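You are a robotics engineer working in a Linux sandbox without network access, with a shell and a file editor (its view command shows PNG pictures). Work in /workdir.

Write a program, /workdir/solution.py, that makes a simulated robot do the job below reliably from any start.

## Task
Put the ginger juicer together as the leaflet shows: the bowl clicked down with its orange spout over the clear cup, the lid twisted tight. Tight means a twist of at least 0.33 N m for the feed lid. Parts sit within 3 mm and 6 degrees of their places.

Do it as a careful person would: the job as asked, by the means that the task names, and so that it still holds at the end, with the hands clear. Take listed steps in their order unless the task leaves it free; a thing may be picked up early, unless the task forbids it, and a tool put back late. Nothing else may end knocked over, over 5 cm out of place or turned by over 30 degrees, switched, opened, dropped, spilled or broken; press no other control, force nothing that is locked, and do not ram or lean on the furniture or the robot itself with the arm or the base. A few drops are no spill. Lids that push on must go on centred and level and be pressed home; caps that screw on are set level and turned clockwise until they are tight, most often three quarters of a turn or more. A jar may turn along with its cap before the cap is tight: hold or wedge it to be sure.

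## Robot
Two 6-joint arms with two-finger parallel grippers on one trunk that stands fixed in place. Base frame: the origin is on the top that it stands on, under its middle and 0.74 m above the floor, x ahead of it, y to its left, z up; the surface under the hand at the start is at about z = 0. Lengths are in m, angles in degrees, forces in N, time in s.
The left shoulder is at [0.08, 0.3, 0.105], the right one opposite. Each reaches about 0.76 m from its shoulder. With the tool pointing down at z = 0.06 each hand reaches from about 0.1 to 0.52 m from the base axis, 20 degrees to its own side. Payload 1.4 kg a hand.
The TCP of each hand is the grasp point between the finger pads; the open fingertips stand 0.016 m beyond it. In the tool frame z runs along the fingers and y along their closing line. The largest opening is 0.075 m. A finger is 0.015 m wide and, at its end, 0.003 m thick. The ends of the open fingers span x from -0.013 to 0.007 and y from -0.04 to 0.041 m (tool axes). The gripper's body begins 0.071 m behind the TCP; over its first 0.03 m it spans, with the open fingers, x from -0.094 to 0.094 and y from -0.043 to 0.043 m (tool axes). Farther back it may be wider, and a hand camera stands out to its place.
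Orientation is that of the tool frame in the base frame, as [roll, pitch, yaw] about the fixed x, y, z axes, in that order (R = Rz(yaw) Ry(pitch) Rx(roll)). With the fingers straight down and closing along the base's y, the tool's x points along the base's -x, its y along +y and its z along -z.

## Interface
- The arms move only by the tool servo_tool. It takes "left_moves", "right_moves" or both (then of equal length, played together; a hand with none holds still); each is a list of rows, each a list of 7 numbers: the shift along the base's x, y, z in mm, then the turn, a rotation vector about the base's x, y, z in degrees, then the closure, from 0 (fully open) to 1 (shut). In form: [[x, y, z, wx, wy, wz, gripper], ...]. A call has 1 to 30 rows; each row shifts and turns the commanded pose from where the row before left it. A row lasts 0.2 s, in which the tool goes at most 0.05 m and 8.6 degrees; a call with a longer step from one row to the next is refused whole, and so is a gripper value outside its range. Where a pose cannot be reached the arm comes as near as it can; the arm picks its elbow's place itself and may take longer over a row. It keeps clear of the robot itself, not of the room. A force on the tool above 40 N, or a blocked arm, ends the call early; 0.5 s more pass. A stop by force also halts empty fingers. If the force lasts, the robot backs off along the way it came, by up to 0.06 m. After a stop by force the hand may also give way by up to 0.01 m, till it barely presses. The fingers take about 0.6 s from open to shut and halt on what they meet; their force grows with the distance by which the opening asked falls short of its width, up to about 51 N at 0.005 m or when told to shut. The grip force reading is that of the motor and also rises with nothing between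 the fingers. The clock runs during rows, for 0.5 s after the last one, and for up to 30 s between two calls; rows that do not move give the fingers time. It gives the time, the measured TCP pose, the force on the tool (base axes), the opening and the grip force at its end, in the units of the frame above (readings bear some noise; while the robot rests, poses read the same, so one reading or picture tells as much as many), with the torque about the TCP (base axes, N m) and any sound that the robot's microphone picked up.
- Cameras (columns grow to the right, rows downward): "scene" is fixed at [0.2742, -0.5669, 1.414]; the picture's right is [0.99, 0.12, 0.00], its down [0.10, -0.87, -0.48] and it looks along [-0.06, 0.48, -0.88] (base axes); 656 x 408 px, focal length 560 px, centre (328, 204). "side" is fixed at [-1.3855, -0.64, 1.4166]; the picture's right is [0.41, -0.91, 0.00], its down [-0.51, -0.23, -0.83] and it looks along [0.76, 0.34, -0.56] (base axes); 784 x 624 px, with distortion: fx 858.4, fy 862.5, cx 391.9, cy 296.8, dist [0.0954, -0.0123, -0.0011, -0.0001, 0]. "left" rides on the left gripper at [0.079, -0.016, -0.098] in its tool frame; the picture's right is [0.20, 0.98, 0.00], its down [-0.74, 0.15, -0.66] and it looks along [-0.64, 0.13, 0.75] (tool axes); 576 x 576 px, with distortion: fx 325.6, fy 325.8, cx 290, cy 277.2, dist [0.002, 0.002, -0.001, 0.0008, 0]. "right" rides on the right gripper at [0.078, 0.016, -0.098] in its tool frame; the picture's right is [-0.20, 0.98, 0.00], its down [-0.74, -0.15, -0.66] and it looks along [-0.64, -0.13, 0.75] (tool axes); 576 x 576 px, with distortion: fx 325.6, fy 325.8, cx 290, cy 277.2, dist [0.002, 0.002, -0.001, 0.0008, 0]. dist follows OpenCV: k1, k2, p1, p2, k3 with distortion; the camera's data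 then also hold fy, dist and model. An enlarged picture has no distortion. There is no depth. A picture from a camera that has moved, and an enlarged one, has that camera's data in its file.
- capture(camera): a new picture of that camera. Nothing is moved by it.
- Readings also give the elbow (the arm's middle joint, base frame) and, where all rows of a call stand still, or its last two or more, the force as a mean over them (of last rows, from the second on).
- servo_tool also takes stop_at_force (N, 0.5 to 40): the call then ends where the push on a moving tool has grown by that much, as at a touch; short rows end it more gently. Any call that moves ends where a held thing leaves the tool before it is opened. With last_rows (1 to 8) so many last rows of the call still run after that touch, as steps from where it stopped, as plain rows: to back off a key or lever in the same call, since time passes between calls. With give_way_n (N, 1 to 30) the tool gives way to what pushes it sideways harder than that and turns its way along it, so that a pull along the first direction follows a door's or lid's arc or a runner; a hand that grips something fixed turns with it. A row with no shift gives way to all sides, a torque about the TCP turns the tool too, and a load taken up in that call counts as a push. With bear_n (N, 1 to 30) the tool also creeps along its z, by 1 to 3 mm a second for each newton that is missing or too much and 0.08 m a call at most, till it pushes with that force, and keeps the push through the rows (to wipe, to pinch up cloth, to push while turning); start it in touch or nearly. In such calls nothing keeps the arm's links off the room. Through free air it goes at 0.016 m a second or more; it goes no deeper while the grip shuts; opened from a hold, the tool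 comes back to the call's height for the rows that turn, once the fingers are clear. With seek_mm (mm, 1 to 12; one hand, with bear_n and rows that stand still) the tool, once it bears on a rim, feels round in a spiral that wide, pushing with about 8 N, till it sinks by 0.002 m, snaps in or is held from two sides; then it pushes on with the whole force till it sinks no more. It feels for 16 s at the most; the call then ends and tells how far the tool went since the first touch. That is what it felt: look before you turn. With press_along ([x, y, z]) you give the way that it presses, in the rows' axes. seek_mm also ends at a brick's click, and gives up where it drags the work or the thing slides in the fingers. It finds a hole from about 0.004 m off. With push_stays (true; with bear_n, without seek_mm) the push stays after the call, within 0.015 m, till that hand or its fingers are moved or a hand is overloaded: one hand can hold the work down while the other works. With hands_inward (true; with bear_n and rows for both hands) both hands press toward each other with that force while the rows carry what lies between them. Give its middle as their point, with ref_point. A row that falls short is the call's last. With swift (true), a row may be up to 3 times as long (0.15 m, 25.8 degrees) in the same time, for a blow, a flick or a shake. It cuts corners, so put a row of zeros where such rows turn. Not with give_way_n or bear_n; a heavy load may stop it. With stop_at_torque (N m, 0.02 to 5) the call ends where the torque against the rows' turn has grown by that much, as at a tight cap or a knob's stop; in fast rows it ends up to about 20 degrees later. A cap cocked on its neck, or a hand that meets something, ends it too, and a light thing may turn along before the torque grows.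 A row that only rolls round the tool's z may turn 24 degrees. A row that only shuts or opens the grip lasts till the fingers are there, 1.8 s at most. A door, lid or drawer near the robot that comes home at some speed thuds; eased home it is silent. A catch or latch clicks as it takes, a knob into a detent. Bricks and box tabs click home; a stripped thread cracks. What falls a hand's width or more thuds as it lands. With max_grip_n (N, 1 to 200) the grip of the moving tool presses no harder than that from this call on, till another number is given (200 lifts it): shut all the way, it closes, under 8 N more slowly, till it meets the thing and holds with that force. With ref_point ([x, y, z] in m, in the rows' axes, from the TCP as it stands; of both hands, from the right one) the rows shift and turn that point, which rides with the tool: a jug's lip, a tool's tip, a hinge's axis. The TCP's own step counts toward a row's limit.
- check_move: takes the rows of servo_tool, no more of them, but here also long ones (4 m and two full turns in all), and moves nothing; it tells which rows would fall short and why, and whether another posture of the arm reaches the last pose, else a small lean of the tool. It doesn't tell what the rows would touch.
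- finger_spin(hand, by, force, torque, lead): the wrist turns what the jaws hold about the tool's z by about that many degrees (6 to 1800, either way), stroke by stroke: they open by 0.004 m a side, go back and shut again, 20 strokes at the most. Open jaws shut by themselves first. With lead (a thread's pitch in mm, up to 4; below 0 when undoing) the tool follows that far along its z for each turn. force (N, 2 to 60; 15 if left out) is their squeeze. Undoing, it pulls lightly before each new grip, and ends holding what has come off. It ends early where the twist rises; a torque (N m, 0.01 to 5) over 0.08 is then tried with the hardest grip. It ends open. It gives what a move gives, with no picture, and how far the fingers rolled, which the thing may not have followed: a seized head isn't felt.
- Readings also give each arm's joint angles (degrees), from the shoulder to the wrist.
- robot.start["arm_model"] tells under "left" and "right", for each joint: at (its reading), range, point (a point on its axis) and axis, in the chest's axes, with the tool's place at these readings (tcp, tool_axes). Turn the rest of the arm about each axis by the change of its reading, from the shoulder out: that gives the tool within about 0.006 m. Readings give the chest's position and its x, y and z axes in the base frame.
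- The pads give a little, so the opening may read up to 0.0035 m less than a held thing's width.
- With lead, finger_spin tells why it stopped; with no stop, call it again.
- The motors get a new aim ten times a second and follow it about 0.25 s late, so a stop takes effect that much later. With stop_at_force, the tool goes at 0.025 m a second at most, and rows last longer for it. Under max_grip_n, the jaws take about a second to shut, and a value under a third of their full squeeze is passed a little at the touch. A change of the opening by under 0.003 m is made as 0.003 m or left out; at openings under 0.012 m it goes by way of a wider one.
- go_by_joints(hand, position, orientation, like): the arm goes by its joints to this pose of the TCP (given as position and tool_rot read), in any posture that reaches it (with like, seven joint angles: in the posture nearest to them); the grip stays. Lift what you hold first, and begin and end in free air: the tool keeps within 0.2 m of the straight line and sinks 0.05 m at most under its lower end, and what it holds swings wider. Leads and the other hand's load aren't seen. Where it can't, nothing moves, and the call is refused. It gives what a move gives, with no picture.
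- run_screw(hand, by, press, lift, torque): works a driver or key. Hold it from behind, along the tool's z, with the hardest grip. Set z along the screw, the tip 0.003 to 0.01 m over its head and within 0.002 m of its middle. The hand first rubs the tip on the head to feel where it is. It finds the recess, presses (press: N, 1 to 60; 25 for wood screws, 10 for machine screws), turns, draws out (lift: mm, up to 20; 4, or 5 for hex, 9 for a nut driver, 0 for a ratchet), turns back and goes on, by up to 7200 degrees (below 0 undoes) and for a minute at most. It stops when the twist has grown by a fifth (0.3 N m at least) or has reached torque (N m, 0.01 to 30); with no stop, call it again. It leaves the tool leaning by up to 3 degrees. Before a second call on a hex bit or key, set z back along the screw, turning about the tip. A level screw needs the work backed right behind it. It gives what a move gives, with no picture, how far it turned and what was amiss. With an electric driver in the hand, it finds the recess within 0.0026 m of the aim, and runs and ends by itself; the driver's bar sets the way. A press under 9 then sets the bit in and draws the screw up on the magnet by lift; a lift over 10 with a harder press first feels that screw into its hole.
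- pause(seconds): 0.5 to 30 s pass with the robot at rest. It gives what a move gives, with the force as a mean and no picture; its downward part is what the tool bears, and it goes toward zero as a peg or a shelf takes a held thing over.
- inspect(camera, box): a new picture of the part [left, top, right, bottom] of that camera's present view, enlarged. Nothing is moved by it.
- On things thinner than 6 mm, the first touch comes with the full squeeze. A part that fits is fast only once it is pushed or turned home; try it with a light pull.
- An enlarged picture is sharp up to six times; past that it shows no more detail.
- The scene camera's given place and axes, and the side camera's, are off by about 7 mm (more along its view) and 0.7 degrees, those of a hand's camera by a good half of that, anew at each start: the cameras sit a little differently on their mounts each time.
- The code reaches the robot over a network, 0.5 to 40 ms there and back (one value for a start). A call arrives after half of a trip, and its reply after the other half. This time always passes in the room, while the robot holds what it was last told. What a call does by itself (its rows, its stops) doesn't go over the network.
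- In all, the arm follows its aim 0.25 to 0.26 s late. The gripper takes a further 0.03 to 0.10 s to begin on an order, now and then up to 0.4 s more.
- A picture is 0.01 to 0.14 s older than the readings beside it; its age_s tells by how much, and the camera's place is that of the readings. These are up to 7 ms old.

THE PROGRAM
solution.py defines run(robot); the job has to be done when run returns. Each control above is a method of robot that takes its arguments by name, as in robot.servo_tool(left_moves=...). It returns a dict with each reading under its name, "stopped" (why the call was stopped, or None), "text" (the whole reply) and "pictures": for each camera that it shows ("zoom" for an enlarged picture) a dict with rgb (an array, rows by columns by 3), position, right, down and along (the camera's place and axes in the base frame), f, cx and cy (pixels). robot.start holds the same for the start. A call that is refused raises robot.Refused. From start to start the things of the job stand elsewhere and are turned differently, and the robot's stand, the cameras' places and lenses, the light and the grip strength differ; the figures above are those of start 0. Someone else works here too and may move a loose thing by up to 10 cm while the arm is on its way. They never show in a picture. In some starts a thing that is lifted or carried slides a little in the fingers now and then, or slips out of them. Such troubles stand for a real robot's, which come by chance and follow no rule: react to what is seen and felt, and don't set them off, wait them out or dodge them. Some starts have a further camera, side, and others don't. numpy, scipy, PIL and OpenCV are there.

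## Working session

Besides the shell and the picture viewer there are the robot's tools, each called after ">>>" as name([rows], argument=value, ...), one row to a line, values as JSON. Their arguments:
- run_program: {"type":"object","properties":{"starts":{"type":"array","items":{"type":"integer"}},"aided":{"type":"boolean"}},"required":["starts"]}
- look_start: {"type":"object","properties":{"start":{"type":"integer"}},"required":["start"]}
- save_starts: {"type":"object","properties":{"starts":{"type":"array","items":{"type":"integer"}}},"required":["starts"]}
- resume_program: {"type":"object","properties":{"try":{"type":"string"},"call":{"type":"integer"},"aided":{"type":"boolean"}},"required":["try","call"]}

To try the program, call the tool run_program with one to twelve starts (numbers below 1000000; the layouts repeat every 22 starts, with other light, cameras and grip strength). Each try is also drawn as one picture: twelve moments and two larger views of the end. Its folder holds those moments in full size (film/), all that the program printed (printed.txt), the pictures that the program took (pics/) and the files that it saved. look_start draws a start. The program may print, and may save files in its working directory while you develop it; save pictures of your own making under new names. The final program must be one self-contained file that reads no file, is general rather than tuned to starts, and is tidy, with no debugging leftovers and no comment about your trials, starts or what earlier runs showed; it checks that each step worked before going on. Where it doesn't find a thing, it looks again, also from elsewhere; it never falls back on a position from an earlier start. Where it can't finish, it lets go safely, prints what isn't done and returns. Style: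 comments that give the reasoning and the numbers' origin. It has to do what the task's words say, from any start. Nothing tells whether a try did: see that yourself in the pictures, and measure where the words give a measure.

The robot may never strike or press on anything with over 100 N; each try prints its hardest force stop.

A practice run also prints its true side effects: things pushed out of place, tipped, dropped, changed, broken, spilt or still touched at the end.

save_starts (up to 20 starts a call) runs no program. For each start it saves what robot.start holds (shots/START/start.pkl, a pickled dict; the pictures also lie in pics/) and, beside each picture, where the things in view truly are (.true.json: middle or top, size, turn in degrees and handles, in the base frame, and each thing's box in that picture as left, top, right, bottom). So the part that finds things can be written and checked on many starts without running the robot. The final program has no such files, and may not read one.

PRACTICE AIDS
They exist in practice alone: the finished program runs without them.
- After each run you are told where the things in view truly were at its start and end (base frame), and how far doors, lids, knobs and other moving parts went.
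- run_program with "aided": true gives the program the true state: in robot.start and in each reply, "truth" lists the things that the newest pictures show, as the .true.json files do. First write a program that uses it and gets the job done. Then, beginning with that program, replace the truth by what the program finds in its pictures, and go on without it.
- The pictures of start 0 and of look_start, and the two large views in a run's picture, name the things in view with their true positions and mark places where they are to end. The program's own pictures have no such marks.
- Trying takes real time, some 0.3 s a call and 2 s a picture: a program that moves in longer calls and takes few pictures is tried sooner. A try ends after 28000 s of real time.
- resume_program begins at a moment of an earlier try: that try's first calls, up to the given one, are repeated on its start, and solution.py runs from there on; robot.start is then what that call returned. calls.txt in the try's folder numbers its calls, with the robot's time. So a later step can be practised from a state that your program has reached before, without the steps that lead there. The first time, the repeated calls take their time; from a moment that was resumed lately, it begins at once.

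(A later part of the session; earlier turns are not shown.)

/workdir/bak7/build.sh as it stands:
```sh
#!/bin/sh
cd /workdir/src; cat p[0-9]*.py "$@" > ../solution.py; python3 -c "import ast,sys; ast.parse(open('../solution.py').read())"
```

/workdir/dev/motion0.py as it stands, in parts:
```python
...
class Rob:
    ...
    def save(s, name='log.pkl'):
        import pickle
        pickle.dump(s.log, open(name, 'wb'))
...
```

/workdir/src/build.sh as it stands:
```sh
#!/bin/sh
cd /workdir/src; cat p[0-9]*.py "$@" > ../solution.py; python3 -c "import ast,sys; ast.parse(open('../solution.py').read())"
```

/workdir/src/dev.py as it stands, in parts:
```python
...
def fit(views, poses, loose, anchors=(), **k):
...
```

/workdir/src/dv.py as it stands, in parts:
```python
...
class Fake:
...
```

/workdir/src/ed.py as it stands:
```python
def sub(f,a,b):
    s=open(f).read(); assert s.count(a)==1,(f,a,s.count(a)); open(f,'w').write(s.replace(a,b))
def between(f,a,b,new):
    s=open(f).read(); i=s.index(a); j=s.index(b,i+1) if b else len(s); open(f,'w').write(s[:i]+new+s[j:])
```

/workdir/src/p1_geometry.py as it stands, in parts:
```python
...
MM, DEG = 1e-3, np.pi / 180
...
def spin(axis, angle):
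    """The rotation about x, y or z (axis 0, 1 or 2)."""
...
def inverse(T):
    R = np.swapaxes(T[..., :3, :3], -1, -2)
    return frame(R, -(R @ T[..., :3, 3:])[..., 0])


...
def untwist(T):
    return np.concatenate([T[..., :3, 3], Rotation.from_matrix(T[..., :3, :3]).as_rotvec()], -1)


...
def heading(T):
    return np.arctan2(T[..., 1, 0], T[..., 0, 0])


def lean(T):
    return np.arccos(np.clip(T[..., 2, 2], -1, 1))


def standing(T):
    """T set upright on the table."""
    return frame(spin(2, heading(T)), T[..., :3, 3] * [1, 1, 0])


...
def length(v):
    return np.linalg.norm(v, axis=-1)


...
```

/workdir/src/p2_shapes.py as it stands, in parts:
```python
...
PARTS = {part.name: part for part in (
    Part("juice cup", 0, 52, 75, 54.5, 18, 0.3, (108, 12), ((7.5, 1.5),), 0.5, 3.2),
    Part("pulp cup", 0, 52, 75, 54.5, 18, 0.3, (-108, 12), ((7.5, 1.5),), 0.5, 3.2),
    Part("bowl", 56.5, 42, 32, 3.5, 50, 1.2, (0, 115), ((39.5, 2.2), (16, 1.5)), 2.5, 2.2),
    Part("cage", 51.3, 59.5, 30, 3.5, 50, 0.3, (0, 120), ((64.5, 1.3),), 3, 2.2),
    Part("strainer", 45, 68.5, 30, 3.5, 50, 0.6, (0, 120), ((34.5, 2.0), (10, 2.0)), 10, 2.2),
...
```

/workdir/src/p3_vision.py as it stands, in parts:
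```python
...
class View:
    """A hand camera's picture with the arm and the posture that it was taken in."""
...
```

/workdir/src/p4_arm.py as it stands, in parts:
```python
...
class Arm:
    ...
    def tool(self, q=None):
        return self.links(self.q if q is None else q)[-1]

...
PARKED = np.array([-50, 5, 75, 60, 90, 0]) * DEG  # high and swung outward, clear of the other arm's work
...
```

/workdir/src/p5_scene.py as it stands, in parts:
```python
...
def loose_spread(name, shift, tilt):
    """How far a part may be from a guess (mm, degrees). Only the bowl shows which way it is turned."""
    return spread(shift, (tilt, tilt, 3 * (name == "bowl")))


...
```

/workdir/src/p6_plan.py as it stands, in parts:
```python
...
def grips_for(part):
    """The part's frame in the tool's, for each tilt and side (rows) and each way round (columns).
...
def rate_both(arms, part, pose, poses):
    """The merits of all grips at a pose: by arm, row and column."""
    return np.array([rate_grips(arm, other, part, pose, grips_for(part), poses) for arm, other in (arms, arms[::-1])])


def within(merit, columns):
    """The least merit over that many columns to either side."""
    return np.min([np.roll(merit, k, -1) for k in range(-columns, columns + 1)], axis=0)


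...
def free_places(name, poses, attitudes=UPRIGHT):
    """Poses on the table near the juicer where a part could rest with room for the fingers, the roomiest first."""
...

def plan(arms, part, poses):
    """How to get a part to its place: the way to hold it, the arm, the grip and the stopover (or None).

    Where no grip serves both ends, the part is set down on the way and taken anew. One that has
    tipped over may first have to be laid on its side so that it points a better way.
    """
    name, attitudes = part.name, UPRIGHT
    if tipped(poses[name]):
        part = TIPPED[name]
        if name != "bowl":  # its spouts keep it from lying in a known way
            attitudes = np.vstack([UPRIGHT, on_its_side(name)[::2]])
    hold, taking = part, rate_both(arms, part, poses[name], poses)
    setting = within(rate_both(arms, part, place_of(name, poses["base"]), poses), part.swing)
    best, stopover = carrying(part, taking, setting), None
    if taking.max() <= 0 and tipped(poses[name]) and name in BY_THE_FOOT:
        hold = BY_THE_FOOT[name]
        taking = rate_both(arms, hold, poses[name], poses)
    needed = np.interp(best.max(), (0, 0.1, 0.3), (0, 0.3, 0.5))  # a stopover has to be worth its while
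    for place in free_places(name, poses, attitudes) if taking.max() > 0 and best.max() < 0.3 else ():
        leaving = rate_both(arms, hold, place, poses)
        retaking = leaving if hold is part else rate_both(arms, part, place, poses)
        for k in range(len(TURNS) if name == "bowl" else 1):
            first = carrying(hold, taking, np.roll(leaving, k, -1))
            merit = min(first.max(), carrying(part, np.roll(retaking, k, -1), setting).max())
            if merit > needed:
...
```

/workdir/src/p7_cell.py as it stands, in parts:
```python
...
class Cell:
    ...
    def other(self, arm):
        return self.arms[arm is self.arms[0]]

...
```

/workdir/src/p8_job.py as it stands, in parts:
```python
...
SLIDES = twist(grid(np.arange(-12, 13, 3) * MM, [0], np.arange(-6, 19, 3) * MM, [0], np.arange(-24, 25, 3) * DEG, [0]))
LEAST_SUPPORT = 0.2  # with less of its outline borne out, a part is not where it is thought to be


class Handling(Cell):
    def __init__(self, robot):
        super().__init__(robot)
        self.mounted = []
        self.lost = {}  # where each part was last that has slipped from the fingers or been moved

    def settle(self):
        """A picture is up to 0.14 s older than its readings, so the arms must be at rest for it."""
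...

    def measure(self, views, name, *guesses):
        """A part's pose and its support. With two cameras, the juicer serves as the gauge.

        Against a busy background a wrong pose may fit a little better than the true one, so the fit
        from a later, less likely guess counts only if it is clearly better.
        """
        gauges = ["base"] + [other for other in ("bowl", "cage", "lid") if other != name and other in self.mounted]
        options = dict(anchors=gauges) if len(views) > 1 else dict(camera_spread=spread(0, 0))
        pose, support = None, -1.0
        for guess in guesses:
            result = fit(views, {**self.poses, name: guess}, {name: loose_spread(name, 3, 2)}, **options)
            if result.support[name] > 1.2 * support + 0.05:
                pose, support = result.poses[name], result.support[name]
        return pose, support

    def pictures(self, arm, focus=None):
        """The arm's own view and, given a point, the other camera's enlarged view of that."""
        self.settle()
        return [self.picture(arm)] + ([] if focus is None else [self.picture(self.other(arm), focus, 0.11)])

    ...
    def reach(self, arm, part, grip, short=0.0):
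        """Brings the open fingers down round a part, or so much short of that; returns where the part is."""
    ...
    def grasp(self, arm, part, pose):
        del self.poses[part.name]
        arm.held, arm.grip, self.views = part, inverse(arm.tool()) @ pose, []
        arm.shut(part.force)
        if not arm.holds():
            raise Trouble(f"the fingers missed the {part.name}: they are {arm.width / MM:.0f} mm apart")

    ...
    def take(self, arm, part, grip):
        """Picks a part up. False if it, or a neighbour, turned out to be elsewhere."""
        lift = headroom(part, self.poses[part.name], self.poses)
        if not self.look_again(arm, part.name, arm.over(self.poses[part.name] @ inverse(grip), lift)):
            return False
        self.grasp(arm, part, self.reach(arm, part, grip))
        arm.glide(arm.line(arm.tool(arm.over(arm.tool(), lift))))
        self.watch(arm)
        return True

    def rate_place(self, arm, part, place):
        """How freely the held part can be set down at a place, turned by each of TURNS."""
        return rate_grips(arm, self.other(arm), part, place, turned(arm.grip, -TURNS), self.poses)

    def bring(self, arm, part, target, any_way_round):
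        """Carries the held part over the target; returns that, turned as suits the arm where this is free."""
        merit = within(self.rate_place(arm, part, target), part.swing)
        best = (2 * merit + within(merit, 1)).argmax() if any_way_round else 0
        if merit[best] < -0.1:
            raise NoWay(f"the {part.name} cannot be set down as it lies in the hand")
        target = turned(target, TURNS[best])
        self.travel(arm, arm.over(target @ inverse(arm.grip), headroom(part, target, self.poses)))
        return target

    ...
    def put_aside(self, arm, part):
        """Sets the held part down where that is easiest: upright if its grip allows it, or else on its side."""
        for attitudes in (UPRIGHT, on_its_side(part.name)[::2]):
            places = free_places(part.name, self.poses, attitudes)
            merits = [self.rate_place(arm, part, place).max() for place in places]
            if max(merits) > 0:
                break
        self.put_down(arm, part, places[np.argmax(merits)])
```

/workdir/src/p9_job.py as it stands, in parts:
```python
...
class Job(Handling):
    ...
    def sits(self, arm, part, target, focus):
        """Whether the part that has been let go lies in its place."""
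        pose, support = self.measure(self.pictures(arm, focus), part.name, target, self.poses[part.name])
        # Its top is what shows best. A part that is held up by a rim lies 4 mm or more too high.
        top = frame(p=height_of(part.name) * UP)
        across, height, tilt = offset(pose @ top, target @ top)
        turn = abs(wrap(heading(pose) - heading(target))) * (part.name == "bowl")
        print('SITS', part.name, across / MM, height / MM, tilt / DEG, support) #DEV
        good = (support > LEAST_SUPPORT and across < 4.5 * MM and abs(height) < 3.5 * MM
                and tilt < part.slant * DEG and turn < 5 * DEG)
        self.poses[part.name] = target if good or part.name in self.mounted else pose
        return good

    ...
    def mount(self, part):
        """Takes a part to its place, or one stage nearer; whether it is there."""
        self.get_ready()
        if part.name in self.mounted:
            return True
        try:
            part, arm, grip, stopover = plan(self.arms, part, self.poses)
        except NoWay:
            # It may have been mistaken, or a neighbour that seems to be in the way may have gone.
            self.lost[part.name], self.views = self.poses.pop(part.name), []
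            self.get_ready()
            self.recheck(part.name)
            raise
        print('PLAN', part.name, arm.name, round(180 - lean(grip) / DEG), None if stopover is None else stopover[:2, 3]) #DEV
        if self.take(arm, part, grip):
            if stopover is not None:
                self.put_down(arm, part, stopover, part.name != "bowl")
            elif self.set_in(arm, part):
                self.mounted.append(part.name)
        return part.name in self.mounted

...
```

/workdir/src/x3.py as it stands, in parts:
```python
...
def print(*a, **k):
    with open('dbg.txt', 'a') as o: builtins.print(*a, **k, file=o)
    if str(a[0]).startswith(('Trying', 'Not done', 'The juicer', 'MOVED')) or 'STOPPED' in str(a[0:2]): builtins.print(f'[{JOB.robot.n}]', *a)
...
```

```bash
cd /workdir/runs/055_start300030; grep "juice cup\|GATE\|Trying" dbg.txt | cut -c1-200; ls *.pkl; cd ../054_start300030/pics;  python3 -c "
from PIL import Image, ImageDraw
names=['194_right','209_left','263_left','269_left']
W=Image.new('RGB',(4*400,400))
for i,n in enumerate(names):
    im=Image.open(n+'.png').convert('RGB').resize((400,400)); ImageDraw.Draw(im).text((4,4),n,fill=(255,0,0)); W.paste(im,(400*(i%4),400*(i//4)))
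W.save('/tmp/m.jpg',quality=88)"
```

```text
  [77] find juice cup in 20 views: (-164.5,44.5,0.1) lean(-0.0,0.0) yaw 89.7 | true[77] (-164,45,0..80) tilt 0 yaw -105
PLAN juice cup right 50 None
  [81] recheck juice cup (-166.8,42.0,2.3) lean(-0.1,0.1) yaw 89.7 sup 0.41/1.0 moved 4.0mm 0.1d  | true[81] (-164,45,0..80) tilt 0 yaw -105
  [87] reach juice cup (-166.5,42.5,-0.2) lean(0.5,0.4) yaw 89.7 sup 0.43/0.9 moved 0.6mm 0.6d  | true[87] (-164,45,0..80) tilt 0 yaw -105
  [92] watch juice cup (-166.9,42.8,126.7) lean(-4.7,-2.8) yaw 89.6 sup 0.35/0.8 moved 3.1mm 6.3d  | true[92] (-167,44,125..205) tilt 0 yaw -105
  [99] watch juice cup (-0.3,-107.6,128.6) lean(-0.0,0.6) yaw 109.7 sup 0.27/0.8 moved 2.5mm 0.4d  | true[99] (1,-105,122..210) tilt 6 yaw -85
  [104] watch juice cup (-1.3,-109.1,35.8) lean(-1.2,-0.0) yaw 109.9 sup 0.35/1.3 moved 0.7mm 0.8d base:0.45/1.3 | true[104] (0,-106,30..117) tilt 5 yaw -85
  [109] watch juice cup (-3.6,-108.9,19.2) lean(0.0,0.6) yaw 109.5 sup 0.31/1.3 moved 0.3mm 0.7d base:0.44/1.3 | true[109] (-1,-105,12..100) tilt 6 yaw -85
  [109] watch juice cup (-5.3,-112.8,19.3) lean(-1.1,0.3) yaw 109.5 sup 0.30/1.3 moved 4.3mm 1.6d base:0.44/1.3 | true[109] (-1,-105,12..100) tilt 6 yaw -85
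  [115] watch juice cup (-0.1,-107.6,18.8) lean(0.0,1.4) yaw 109.8 sup 0.27/1.3 moved 0.4mm 1.4d base:0.46/1.3 | true[115] (2,-104,12..100) tilt 6 yaw -85
  [115] watch juice cup (-2.2,-112.0,19.1) lean(-1.3,-0.3) yaw 109.8 sup 0.25/1.3 moved 3.6mm 1.4d base:0.46/1.3 | true[115] (2,-104,12..100) tilt 6 yaw -85
GATE juice cup 1 4.1
  [122] watch juice cup (-0.4,-109.9,19.3) lean(-0.3,2.6) yaw 110.1 sup 0.26/1.3 moved 2.8mm 2.7d base:0.47/1.3 | true[122] (2,-106,12..102) tilt 7 yaw -85
  [122] watch juice cup (-1.9,-114.3,20.0) lean(-1.6,-0.2) yaw 110.2 sup 0.28/1.3 moved 1.2mm 1.5d base:0.46/1.3 | true[122] (2,-106,12..102) tilt 7 yaw -85
GATE juice cup 2 4.6
  [129] watch juice cup (-1.5,-111.2,19.1) lean(0.7,3.9) yaw 110.1 sup 0.25/1.4 moved 4.2mm 4.0d base:0.44/1.3 | true[129] (2,-108,12..103) tilt 9 yaw -85
  [129] watch juice cup (-2.9,-115.6,19.8) lean(-1.2,2.1) yaw 110.4 sup 0.26/1.3 moved 3.5mm 2.5d base:0.45/1.3 | true[129] (2,-108,12..103) tilt 9 yaw -85
  [135] watch juice cup (-0.7,-108.0,19.9) lean(0.2,1.5) yaw 109.8 sup 0.25/1.4 moved 1.0mm 1.4d base:0.45/1.3 | true[135] (2,-106,15..102) tilt 6 yaw -85
  [135] watch juice cup (-2.4,-112.7,19.5) lean(-2.8,-0.4) yaw 109.9 sup 0.22/1.3 moved 4.0mm 3.1d base:0.45/1.3 | true[135] (2,-106,15..102) tilt 6 yaw -85
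GATE juice cup 4 3.6
  [142] watch juice cup (-1.8,-109.3,20.2) lean(0.5,1.7) yaw 109.9 sup 0.23/1.4 moved 1.5mm 1.8d base:0.45/1.3 | true[142] (1,-107,15..102) tilt 7 yaw -85
  [142] watch juice cup (-3.2,-113.9,19.8) lean(-2.1,0.0) yaw 109.9 sup 0.22/1.3 moved 2.3mm 2.3d base:0.45/1.3 | true[142] (1,-107,15..102) tilt 7 yaw -85
GATE juice cup 5 3.9
  [149] watch juice cup (-0.9,-110.4,19.5) lean(1.5,1.6) yaw 110.0 sup 0.24/1.4 moved 3.0mm 2.2d base:0.44/1.3 | true[149] (2,-108,14..102) tilt 7 yaw -85
  [149] watch juice cup (-2.0,-115.0,18.9) lean(-1.6,1.4) yaw 110.0 sup 0.24/1.3 moved 1.4mm 2.2d base:0.44/1.3 | true[149] (2,-108,14..102) tilt 7 yaw -85
  [155] watch juice cup (0.9,-108.3,18.7) lean(0.0,0.8) yaw 110.0 sup 0.25/1.4 moved 0.6mm 1.0d base:0.44/1.3 | true[155] (3,-106,14..100) tilt 5 yaw -84
  [155] watch juice cup (-0.1,-112.4,17.7) lean(-2.8,-0.3) yaw 110.0 sup 0.26/1.3 moved 3.7mm 2.4d base:0.45/1.3 | true[155] (3,-106,14..100) tilt 5 yaw -84
GATE juice cup 7 3.1
  [163] sits juice cup (0.4,-109.0,13.0) lean(-0.9,1.3) yaw 110.0 sup 0.45/1.4 moved 1.5mm 1.6d base:0.53/1.0 | true[163] (-1,-107,12..92) tilt 0 yaw -84
  [163] sits juice cup (2.8,-108.6,13.3) lean(-2.3,1.2) yaw 109.9 sup 0.44/1.5 moved 4.0mm 2.9d base:0.52/1.0 | true[163] (-1,-107,12..92) tilt 0 yaw -84
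SITS juice cup 1.1290779468018126 0.9621171288563823 1.5568921045416093 0.45097346097218677
== checkpoint set the juice cup in its place cpu 99: call 163
fit_0087.pkl
fit_0092.pkl
fit_0099.pkl
fit_0104.pkl
fit_0109.pkl
fit_0115.pkl
fit_0122.pkl
fit_0129.pkl
fit_0135.pkl
fit_0142.pkl
fit_0149.pkl
fit_0155.pkl
fit_0163.pkl
state_163.pkl
state_168.pkl
state_74.pkl
survey.pkl
```

```bash
cd /workdir/src; cp ../bak9/solution_final.py ../solution.py; cat dv.py | head -40; cd ../runs/055_start300030; python3 -c "
from PIL import Image
W=Image.new('RGB',(1728,576))
W.paste(Image.open('fit_0092.jpg'),(0,0)); W.paste(Image.open('fit_0109.jpg'),(576,0)); W.save('/tmp/m.jpg',quality=90)"
```

```text
import sys,pickle,time,glob,json; sys.path.insert(0,'/workdir')
from solution import *
from builtins import print
np.set_printoptions(precision=3, suppress=True, linewidth=220)
class Fake:
    Refused=KeyboardInterrupt
    def __init__(s,start): s.start=start
def dots(im,uv,c=(255,0,255),r=6):
    for p in uv: cv2.circle(im,(int(p[0]*8),int(p[1]*8)),r,c,-1,cv2.LINE_AA,3)
def draw(v,poses,names=None,step=0.004,mask=True):
    im=np.ascontiguousarray(v.image[...,::-1].clip(0,255).astype(np.uint8))
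    if mask: im[cv2.morphologyEx(v.free,cv2.MORPH_GRADIENT,np.ones((2,2),np.uint8))>0]=(255,128,0)
    for n in names or poses:
        P,*_=outline(n,poses,v.camera,step); uv=v.project(carry(inverse(v.camera)@poses[n],P)); dots(im,uv[v.shows(uv)])
    return im
def sheet(ims,cols,path='/tmp/a.png',size=None):
    if size: ims=[cv2.resize(i,(size,size*i.shape[0]//i.shape[1]),interpolation=cv2.INTER_AREA) for i in ims]
    ims=list(ims)
    while len(ims)%cols: ims.append(np.zeros_like(ims[0]))
    cv2.imwrite(path,np.vstack([np.hstack(ims[i:i+cols]) for i in range(0,len(ims),cols)]))
NAMES={'pulp cup':'pulp cup','juice cup':'juice cup','wiper cage':'cage','cone strainer':'strainer','juicer auger':'auger','juicer pusher':'pusher','juicer bowl':'bowl','feed lid':'lid','juicer base':'base','juicer leaflet':'leaflet'}
def truth(start):
    TR={t['name']:t for f in glob.glob(f'/workdir/shots/{start%22}/pics/*.true.json') for t in json.load(open(f))['things']}
    o={NAMES[n]:frame(spin(2,TR[n]['yaw']*DEG),[*TR[n]['centre'][:2],0]) for n in NAMES if n in TR}
    o['leaflet']=turned(o['leaflet'],np.pi/2)@frame(p=(-.090,0,0)); return o
class Sim:
    """kinematic stand-in for the robot"""
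    def __init__(s,start):
        s.start=start; s.T={h:frame(Rotation.from_euler('xyz',start[h+'_tool_rot'],degrees=True).as_matrix(),start[h+'_position']) for h in ('left','right')}
        s.w={h:.075 for h in s.T}; s.calls=0; s.rows=0; s.pics=0
    def servo_tool(s,left_moves=None,right_moves=None,**k):
        s.calls+=1
        for h,m in (('left',left_moves),('right',right_moves)):
            for r in m or ():
                r=np.array(r); assert length(r[:3])<50 and length(r[3:6])<8.6,r; s.rows+=1
                s.T[h]=frame(Rotation.from_rotvec(r[3:6]*DEG).as_matrix()@s.T[h][:3,:3],s.T[h][:3,3]+r[:3]*MM); s.w[h]=.075*(1-r[6])
        o={'stopped':None,'text':''}
        for h in s.T: o.update({h+'_position':s.T[h][:3,3],h+'_tool_rot':Rotation.from_matrix(s.T[h][:3,:3]).as_euler('xyz',degrees=True),h+'_width':s.w[h]})
        return o
    def capture(s,camera): s.pics+=1; return s.start
```

View /tmp/m.jpg

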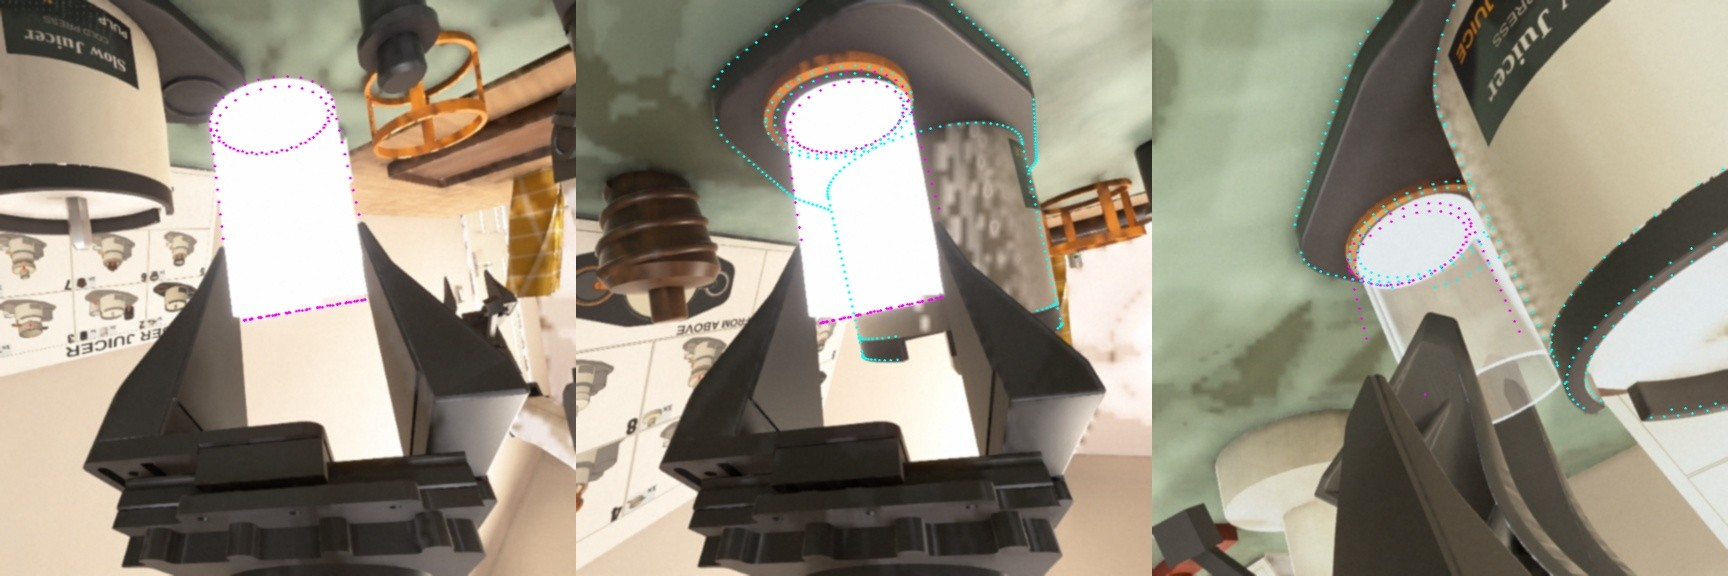

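```bash
cd /workdir/src; ./build.sh; cat > t33.py <<'E'
from dv import *
start=pickle.load(open('/workdir/shots/0/start.pkl','rb'))
def load(f,job):
    D=pickle.load(open(f,'rb'))
    for a,(e,m) in zip(job.arms,D['arms']): a.errors,a.mount=e,m
    vs=[]
    for d in D['views']:
        v=View.__new__(View); v.__dict__.update(d); v.arm=job.arms[d['arm']=='right']; v.image=d['image'].astype(np.float32)
        v.free=np.unpackbits(d['free'])[:v.image[...,0].size].reshape(v.image.shape[:2]); v.fields={}; vs.append(v)
    return D,vs
def rel(T,b):
    R=spin(2,heading(b)+np.pi/2); p=R.T@(T-b)[:3,3]; z=R.T@T[:3,2]
    return f"({p[0]/MM:.1f},{p[1]/MM:.1f},{p[2]/MM:.1f}) lean({z[0]/DEG:.1f},{z[1]/DEG:.1f})"
if __name__=='__main__':
  job=Job(Fake(start)); name='juice cup'
  files=sorted(glob.glob('/workdir/runs/055*/fit_*.pkl'))[1:7]
  for tilt in (2,1,0.5,0.3):
    grip=None; print('tilt',tilt)
    for f in files:
        D,vs=load(f,job); tool=vs[0].arm.tool(vs[0].q)
        if grip is None: grip=g0=inverse(tool)@D['poses'][name]
        exp=tool@grip; poses={**D['poses'],name:exp}
        r=fit(vs,poses,{name:loose_spread(name,3,tilt)},D['anchors'],**D['k'])
        p=r.poses[name]; grip=inverse(tool)@p
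        t=D['truth'][name][1]; b=D['truth']['base'][1]
        z=grip[:3,2]; z0=g0[:3,2]
        print(' ',f[-8:-4],rel(p,poses['base']),f'sup {r.support[name]:.2f} out {z[1]/DEG:.1f} (was {z0[1]/DEG:.1f}) in {(np.arctan2(z[0],-z[2])-np.arctan2(z0[0],-z0[2]))/DEG:.1f} | g0',rel(tool@g0,poses['base']),'true',t['tilt'])
E
time python3 t33.py
```

```text
tilt 2
  0092 (-166.8,42.8,126.7) lean(-4.7,-2.8) sup 0.35 out 1.6 (was -0.2) in 6.0 | g0 (-166.8,41.3,123.9) lean(0.6,0.6) true 0
  0099 (-0.3,-107.6,128.6) lean(-0.0,0.7) sup 0.27 out 1.8 (was -0.2) in 5.7 | g0 (-1.3,-111.1,126.9) lean(3.8,5.3) true 6
  0104 (-1.3,-109.1,35.8) lean(-1.2,-0.0) sup 0.35 out 2.4 (was -0.2) in 6.1 | g0 (-2.1,-112.2,33.4) lean(3.4,4.8) true 5
  0109 (-3.6,-108.9,19.2) lean(0.1,0.5) sup 0.31 out 2.9 (was -0.2) in 5.7 | g0 (-4.5,-112.1,16.6) lean(5.0,4.7) true 6
  0115 (-0.2,-107.5,18.9) lean(0.3,1.0) sup 0.28 out 3.2 (was -0.2) in 4.6 | g0 (-1.3,-110.6,16.3) lean(5.1,4.2) true 6
  0122 (-0.4,-109.9,19.3) lean(-0.3,2.7) sup 0.26 out 4.5 (was -0.2) in 2.3 | g0 (-1.0,-110.1,16.9) lean(4.9,3.3) true 7
tilt 1
  0092 (-166.9,42.8,126.4) lean(-3.4,-2.2) sup 0.33 out 1.0 (was -0.2) in 4.7 | g0 (-166.8,41.3,123.9) lean(0.6,0.6) true 0
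  0099 (-0.6,-107.8,128.7) lean(0.5,0.7) sup 0.29 out 1.3 (was -0.2) in 5.5 | g0 (-1.3,-111.1,126.9) lean(3.8,5.3) true 6
  0104 (-1.4,-109.1,35.8) lean(-1.1,-0.1) sup 0.35 out 2.3 (was -0.2) in 6.1 | g0 (-2.1,-112.2,33.4) lean(3.4,4.8) true 5
  0109 (-3.7,-108.9,19.3) lean(0.3,0.0) sup 0.32 out 2.6 (was -0.2) in 6.0 | g0 (-4.5,-112.1,16.6) lean(5.0,4.7) true 6
  0115 (-0.5,-107.4,19.3) lean(0.7,-0.7) sup 0.35 out 2.2 (was -0.2) in 6.0 | g0 (-1.3,-110.6,16.3) lean(5.1,4.2) true 6
  0122 (-1.1,-109.5,20.8) lean(0.4,-2.0) sup 0.34 out 2.3 (was -0.2) in 6.5 | g0 (-1.0,-110.1,16.9) lean(4.9,3.3) true 7
tilt 0.5
  0092 (-167.0,42.9,124.9) lean(0.3,0.3) sup 0.36 out -0.2 (was -0.2) in 0.5 | g0 (-166.8,41.3,123.9) lean(0.6,0.6) true 0
  0099 (-1.7,-109.1,127.8) lean(3.4,5.0) sup 0.26 out 0.0 (was -0.2) in 0.4 | g0 (-1.3,-111.1,126.9) lean(3.8,5.3) true 6
  0104 (-2.0,-109.4,33.9) lean(2.6,4.1) sup 0.36 out 0.2 (was -0.2) in 0.9 | g0 (-2.1,-112.2,33.4) lean(3.4,4.8) true 5
  0109 (-4.1,-108.8,17.4) lean(3.7,3.8) sup 0.30 out 0.7 (was -0.2) in 1.3 | g0 (-4.5,-112.1,16.6) lean(5.0,4.7) true 6
  0115 (-0.5,-107.8,18.2) lean(2.6,2.5) sup 0.27 out 1.6 (was -0.2) in 2.4 | g0 (-1.3,-110.6,16.3) lean(5.1,4.2) true 6
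  0122 (-0.8,-109.6,19.6) lean(1.7,1.3) sup 0.26 out 2.1 (was -0.2) in 2.9 | g0 (-1.0,-110.1,16.9) lean(4.9,3.3) true 7
tilt 0.3
  0092 (-167.1,42.8,124.9) lean(0.5,0.4) sup 0.35 out -0.3 (was -0.2) in 0.3 | g0 (-166.8,41.3,123.9) lean(0.6,0.6) true 0
  0099 (-1.6,-108.9,127.5) lean(3.7,5.1) sup 0.27 out -0.2 (was -0.2) in 0.2 | g0 (-1.3,-111.1,126.9) lean(3.8,5.3) true 6
  0104 (-2.2,-109.5,33.8) lean(3.2,4.5) sup 0.38 out -0.2 (was -0.2) in 0.3 | g0 (-2.1,-112.2,33.4) lean(3.4,4.8) true 5
  0109 (-4.4,-108.7,17.0) lean(4.8,4.4) sup 0.36 out -0.2 (was -0.2) in 0.4 | g0 (-4.5,-112.1,16.6) lean(5.0,4.7) true 6
  0115 (-1.2,-107.2,17.0) lean(4.9,3.8) sup 0.35 out -0.2 (was -0.2) in 0.4 | g0 (-1.3,-110.6,16.3) lean(5.1,4.2) true 6
  0122 (-1.5,-109.2,18.2) lean(4.6,3.1) sup 0.32 out -0.0 (was -0.2) in 0.3 | g0 (-1.0,-110.1,16.9) lean(4.9,3.3) true 7
real	0m4.576s
user	0m4.617s
sys	0m0.074s
```

```bash
cd /workdir/runs/054_start300030/pics; python3 -c "
from PIL import Image, ImageDraw
import json
names=['194_right','209_left','263_left','269_left','305_right']
W=Image.new('RGB',(5*340,340))
for i,n in enumerate(names):
    im=Image.open(n+'.png').convert('RGB').resize((340,340)); ImageDraw.Draw(im).text((4,4),n,fill=(255,0,0)); W.paste(im,(340*i,0))
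    j=json.load(open(n+'.json')); print(n,{k:j[k] for k in ('position','along','right','down') if k in j})
W.save('/tmp/m.jpg',quality=88)"; sed -n '153,175p;226,232p' ../calls.txt | tr '\n' ';'
```

```text
194_right {'position': [0.2756, -0.1287, 0.2327], 'along': [-0.7242, 0.1121, -0.6804], 'right': [0.642, -0.2505, -0.7246], 'down': [-0.2517, -0.9616, 0.1094]}
209_left {'position': [0.0977, 0.0036, 0.2472], 'along': [0.118, -0.8399, -0.5298], 'right': [0.9883, 0.1512, -0.0196], 'down': [0.0966, -0.5213, 0.8479]}
263_left {'position': [0.201, 0.1649, 0.2325], 'along': [-0.6622, -0.4685, -0.5849], 'right': [0.508, -0.8544, 0.1093], 'down': [-0.5509, -0.2247, 0.8038]}
269_left {'position': [0.138, 0.1766, 0.1722], 'along': [-0.7316, -0.1961, -0.6529], 'right': [0.3962, -0.9017, -0.1731], 'down': [-0.5548, -0.3853, 0.7374]}
305_right {'position': [0.1706, 0.1537, 0.1367], 'along': [-0.8909, 0.0809, -0.4469], 'right': [0.0533, -0.9587, -0.2796], 'down': [-0.4511, -0.2729, 0.8497]}
153 315.6 s inspect;154 322.5 s servo_tool;155 323.2 s servo_tool;156 329.9 s servo_tool;157 331.6 s servo_tool;158 339.5 s servo_tool;159 343.9 s servo_tool;160 345.6 s servo_tool;161 346.6 s pause;162 346.6 s capture;163 351.3 s servo_tool;164 354.6 s servo_tool;165 357.2 s servo_tool;166 359.1 s servo_tool;167 363.7 s servo_tool;168 370.9 s servo_tool;169 374.2 s servo_tool;170 376.0 s servo_tool;171 409.4 s servo_tool;172 410.4 s servo_tool;173 412.2 s servo_tool;174 413.2 s pause;175 413.2 s capture;226 585.6 s servo_tool;227 588.1 s servo_tool;228 589.2 s pause;229 589.2 s capture;230 590.6 s servo_tool;231 591.4 s go_by_joints;232 594.9 s servo_tool;
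```

View /tmp/m.jpg

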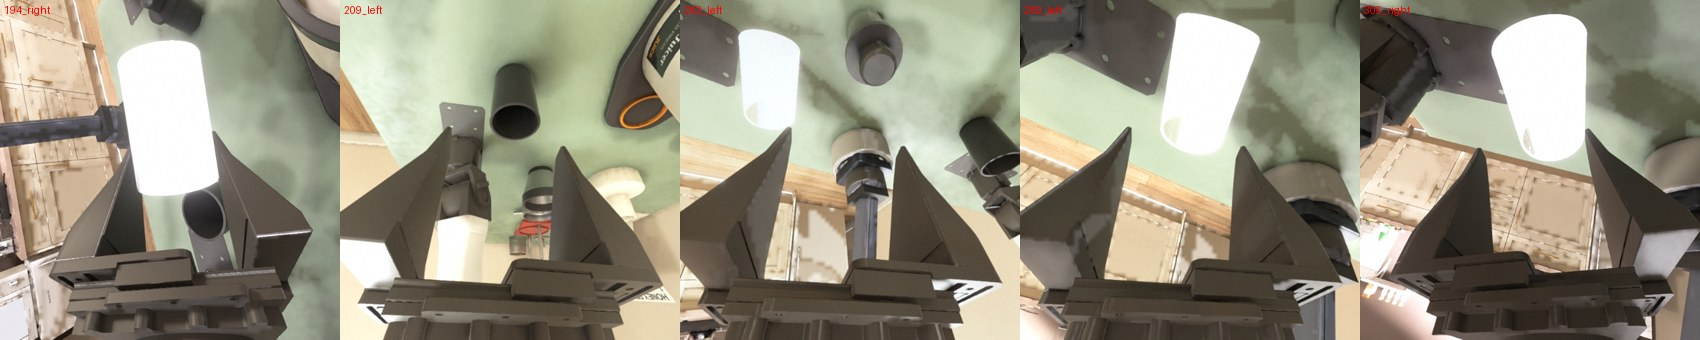

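```bash
cd /workdir/src; cat > t34.py <<'E'
from t33 import *
job=Job(Fake(start)); name='juice cup'
D,vs=load('/workdir/runs/055_start300030/fit_0092.pkl',job); arm=vs[0].arm
g0=inverse(arm.tool(vs[0].q))@D['poses'][name]; g1=inverse(arm.tool(vs[0].q))@D['result'][name]
S,_=load('/workdir/runs/055_start300030/fit_0087.pkl',job); source=S['result'][name]
job.poses={k:v for k,v in D['poses'].items() if k!=name}; job.other(arm).q=PARKED; arm.held=PARTS[name]
for g in (g0,g1):
    arm.grip=g; places=free_places(name,job.poses)
    print('source',source[:3,3],job.rate_place(arm,arm.held,standing(source)).max())
    for p in places: print('  ',p[:2,3],round(job.rate_place(arm,arm.held,p).max(),2),end=';')
    print()
E
python3 t34.py
```

```text
source [ 0.164 -0.011 -0.   ] 1.0
   [ 0.16  -0.033] 1.0;   [ 0.22  -0.253] 0.2;   [0.44  0.127] 1.0;   [ 0.32  -0.293] 1.0;   [ 0.4   -0.253] 1.0;   [0.24  0.127] 0.91;   [0.2   0.027] 1.0;   [0.12  0.027] 0.85;   [ 0.22  -0.193] 0.2;   [0.44  0.067] 0.2;   [ 0.16  -0.273] -1.0;   [ 0.2   -0.093] 0.66;   [0.12  0.167] 0.73;   [0.3   0.167] 1.0;
source [ 0.164 -0.011 -0.   ] 0.7511554077384079
   [ 0.16  -0.033] 0.75;   [ 0.22  -0.253] 0.2;   [0.44  0.127] 0.28;   [ 0.32  -0.293] 0.75;   [ 0.4   -0.253] 0.75;   [0.24  0.127] 0.75;   [0.2   0.027] 0.75;   [0.12  0.027] 0.75;   [ 0.22  -0.193] 0.43;   [0.44  0.067] 0.63;   [ 0.16  -0.273] -1.0;   [ 0.2   -0.093] 0.75;   [0.12  0.167] 0.75;   [0.3   0.167] 0.75;
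```

```bash
cd /workdir/src; cat > /tmp/e.py <<'E'
from ed import *
sub('p8_job.py','''    def measure(self, views, name, *guesses):
        """A part's pose and its support. With two cameras, the juicer serves as the gauge.

        Against a busy background a wrong pose may fit a little better than the true one, so the fit
        from a later, less likely guess counts only if it is clearly better.
        """
''','''    def measure(self, views, name, *guesses, steady=True):
        """A part's pose and its support. With two cameras, the juicer serves as the gauge.

        Against a busy background a wrong pose may fit a little better than the true one, so the fit
        from a later, less likely guess counts only if it is clearly better. Under glare or over the
        dark plate a cup's outline tells its lean poorly; where that is steady, it is first left as it is.
        """
''')
sub('p8_job.py','''        for guess in guesses:
            result = fit(views, {**self.poses, name: guess}, {name: loose_spread(name, 3, 2)}, **options)
''','''        for guess, tilt in [(guesses[0], 0.3)] * (steady and "cup" in name) + [(guess, 2) for guess in guesses]:
            result = fit(views, {**self.poses, name: guess}, {name: loose_spread(name, 3, tilt)}, **options)
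''')
sub('p9_job.py','''        pose, support = self.measure(self.pictures(arm, focus), part.name, target, self.poses[part.name])
''','''        pose, support = self.measure(self.pictures(arm, focus), part.name, target, self.poses[part.name], steady=False)
''')
sub('p8_job.py','''LEAST_SUPPORT = 0.2  # with less of its outline borne out, a part is not where it is thought to be
''','''LEAST_SUPPORT = 0.2  # with less of its outline borne out, a part is not where it is thought to be
LEAST_MERIT = -0.1   # for setting down what is already in the hand; this still leaves a gap of 3.5 mm
''')
sub('p8_job.py','if merit[best] < -0.1:','if merit[best] < LEAST_MERIT:')
sub('p8_job.py','''            if max(merits) > 0:
                break
''','''            if max(merits) >= LEAST_MERIT:
                break
''')
sub('p8_job.py','''        self.lost = {}  # where each part was last that has slipped from the fingers or been moved
''','''        self.lost = {}    # where each part was last that has slipped from the fingers or been moved
        self.failed = []  # the arms and tool frames of grips that did not work
''')
sub('p8_job.py','''        self.grasp(arm, part, self.reach(arm, part, grip))
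''','''        self.failed.append((arm, self.poses[part.name] @ inverse(grip)))  # until the fingers hold the part
        self.grasp(arm, part, self.reach(arm, part, grip))
        self.failed.pop()
''')
sub('p6_plan.py','''def within(merit, columns):''','''def rate_taking(arms, part, poses, failed):
    """The merits of all grips where the part is now. Those much like one that has failed count for little."""
    merit = rate_both(arms, part, poses[part.name], poses)
    tools = poses[part.name] @ inverse(grips_for(part)).reshape(-1, 4, 4)
    for arm, tool in failed:
        way = untwist(inverse(tool) @ tools)
        alike = (length(way[:, :3]) < 30 * MM) & (length(way[:, 3:]) < 25 * DEG)
        merit[arms.index(arm), alike.reshape(merit.shape[1:])] *= 0.2
    return merit


def within(merit, columns):''')
sub('p6_plan.py','def plan(arms, part, poses):','def plan(arms, part, poses, failed):')
sub('p6_plan.py','hold, taking = part, rate_both(arms, part, poses[name], poses)','hold, taking = part, rate_taking(arms, part, poses, failed)')
sub('p6_plan.py','taking = rate_both(arms, hold, poses[name], poses)','taking = rate_taking(arms, hold, poses, failed)')
sub('p9_job.py','plan(self.arms, part, self.poses)','plan(self.arms, part, self.poses, self.failed)')
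E
PYTHONPATH=. python3 /tmp/e.py; grep -n "plan(\|\.measure\b\|def measure" dry*.py dev.py x*.py | head; ./build.sh; cat > t35.py <<'E'
from t33 import *
job=Job(Fake(start)); name='juice cup'
files=sorted(glob.glob('/workdir/runs/055*/fit_*.pkl'))[1:7]; grip=None
for f in files:
    D,vs=load(f,job); tool=vs[0].arm.tool(vs[0].q)
    if grip is None: grip=g0=inverse(tool)@D['poses'][name]
    job.poses={k:v for k,v in D['poses'].items() if k!=name}
    p,s=job.measure(vs,name,tool@grip); grip=inverse(tool)@p
    print(f[-8:-4],rel(p,job.poses['base']),round(s,2),'true',D['truth'][name][1]['tilt'])
S,_=load('/workdir/runs/055_start300030/fit_0087.pkl',job); poses=dict(S['poses'])
for a in job.arms: a.q=PARKED
failed=[]
for k in range(5):
    part,arm,g,st=plan(job.arms,PARTS[name],poses,failed); T=poses[name]@inverse(g); failed.append((arm,T))
    print(arm.name,round(180-lean(g)/DEG),T[:3,2],st is not None)
E
python3 t35.py
```

```text
0092 (-167.1,42.8,124.9) lean(0.5,0.4) 0.35 true 0
0099 (-1.6,-108.9,127.5) lean(3.7,5.1) 0.27 true 6
0104 (-2.2,-109.5,33.8) lean(3.2,4.5) 0.38 true 5
0109 (-4.4,-108.7,17.0) lean(4.8,4.4) 0.36 true 6
0115 (-1.2,-107.2,17.0) lean(4.9,3.8) 0.35 true 6
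0122 (-1.5,-109.2,18.2) lean(4.6,3.1) 0.32 true 7
right 50 [ 0.492  0.587 -0.643] False
right 45 [-0.354  0.612 -0.707] False
right 30 [ 0.171  0.47  -0.866] False
right 25 [-0.073  0.416 -0.906] False
right 25 [ 0.324  0.272 -0.906] False
```

```bash
cd /workdir/src; ls; cat final.sh go.sh; wc -l ../solution.py; ls ../runs | tail -5
```

```text
build.sh
dev.py
dev_survey.py
dry.py
dry2.py
dry3.py
dry4.py
dv.py
ed.py
final.sh
go.sh
p1_geometry.py
p2_shapes.py
p3_vision.py
p4_arm.py
p5_scene.py
p6_plan.py
p7_cell.py
p8_job.py
p9_job.py
rep.sh
show.py
t1.py
t10.py
t11.py
t12.py
t13.py
t14.py
t15.py
t16.py
t17.py
t18.py
t19.py
t2.py
t20.py
t21.py
t22.py
t23.py
t24.py
t25.py
t26.py
t27.py
t28.py
t29.py
t3.py
t30.py
t31.py
t32.py
t33.py
t34.py
t35.py
t4.py
t5.py
t6.py
t7.py
t8.py
t9.py
unused.py
x1.py
x2.py
x3.py
x4.py
x5.py
#!/bin/sh
cd /workdir/src; cat p[0-9]*.py | grep -v '#DEV' > ../solution.py; python3 -c "import ast; ast.parse(open('../solution.py').read())"; wc ../solution.py
#!/bin/sh
# usage: [X=x4.py] go.sh [run call]
cd /workdir/src; ./build.sh dev.py x3.py $X; if [ -n "$1" ]; then echo "STATE = '$(ls /workdir/runs/$1*/state_$2.pkl)'" >> ../solution.py; else echo "STATE = None" >> ../solution.py; fi; tail -1 ../solution.py
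1986 ../solution.py
054_start300030
054_start400047
054_start500056
054_start600079
055_start300030
```

```bash
cd /workdir/src; for f in p[0-9]*.py; do diff ../bak9/$f $f; done; cat x5.py; cat build.sh
```

```text
68a69,79
> def rate_taking(arms, part, poses, failed):
>     """The merits of all grips where the part is now. Those much like one that has failed count for little."""
>     merit = rate_both(arms, part, poses[part.name], poses)
>     tools = poses[part.name] @ inverse(grips_for(part)).reshape(-1, 4, 4)
>     for arm, tool in failed:
>         way = untwist(inverse(tool) @ tools)
>         alike = (length(way[:, :3]) < 30 * MM) & (length(way[:, 3:]) < 25 * DEG)
>         merit[arms.index(arm), alike.reshape(merit.shape[1:])] *= 0.2
>     return merit
> 
> 
99c110
< def plan(arms, part, poses):
---
> def plan(arms, part, poses, failed):
110c121
<     hold, taking = part, rate_both(arms, part, poses[name], poses)
---
>     hold, taking = part, rate_taking(arms, part, poses, failed)
115c126
<         taking = rate_both(arms, hold, poses[name], poses)
---
>         taking = rate_taking(arms, hold, poses, failed)
9a10
> LEAST_MERIT = -0.1   # for setting down what is already in the hand; this still leaves a gap of 3.5 mm
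16c17,18
<         self.lost = {}  # where each part was last that has slipped from the fingers or been moved
---
>         self.lost = {}    # where each part was last that has slipped from the fingers or been moved
>         self.failed = []  # the arms and tool frames of grips that did not work
85c87
<     def measure(self, views, name, *guesses):
---
>     def measure(self, views, name, *guesses, steady=True):
89c91,92
<         from a later, less likely guess counts only if it is clearly better.
---
>         from a later, less likely guess counts only if it is clearly better. Under glare or over the
>         dark plate a cup's outline tells its lean poorly; where that is steady, it is first left as it is.
94,95c97,98
<         for guess in guesses:
<             result = fit(views, {**self.poses, name: guess}, {name: loose_spread(name, 3, 2)}, **options)
---
>         for guess, tilt in [(guesses[0], 0.3)] * (steady and "cup" in name) + [(guess, 2) for guess in guesses]:
>             result = fit(views, {**self.poses, name: guess}, {name: loose_spread(name, 3, tilt)}, **options)
168a172
>         self.failed.append((arm, self.poses[part.name] @ inverse(grip)))  # until the fingers hold the part
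169a174
>         self.failed.pop()
182c187
<         if merit[best] < -0.1:
---
>         if merit[best] < LEAST_MERIT:
204c209
<             if max(merits) > 0:
---
>             if max(merits) >= LEAST_MERIT:
63c63
<         pose, support = self.measure(self.pictures(arm, focus), part.name, target, self.poses[part.name])
---
>         pose, support = self.measure(self.pictures(arm, focus), part.name, target, self.poses[part.name], steady=False)
96c96
<             part, arm, grip, stopover = plan(self.arms, part, self.poses)
---
>             part, arm, grip, stopover = plan(self.arms, part, self.poses, self.failed)
_steps = Job.steps
def steps(self):
    for k, s in enumerate(_steps(self)):
        if k < 2: yield s
Job.steps = steps
#!/bin/sh
cd /workdir/src; cat p[0-9]*.py "$@" > ../solution.py; python3 -c "import ast,sys; ast.parse(open('../solution.py').read())"
```

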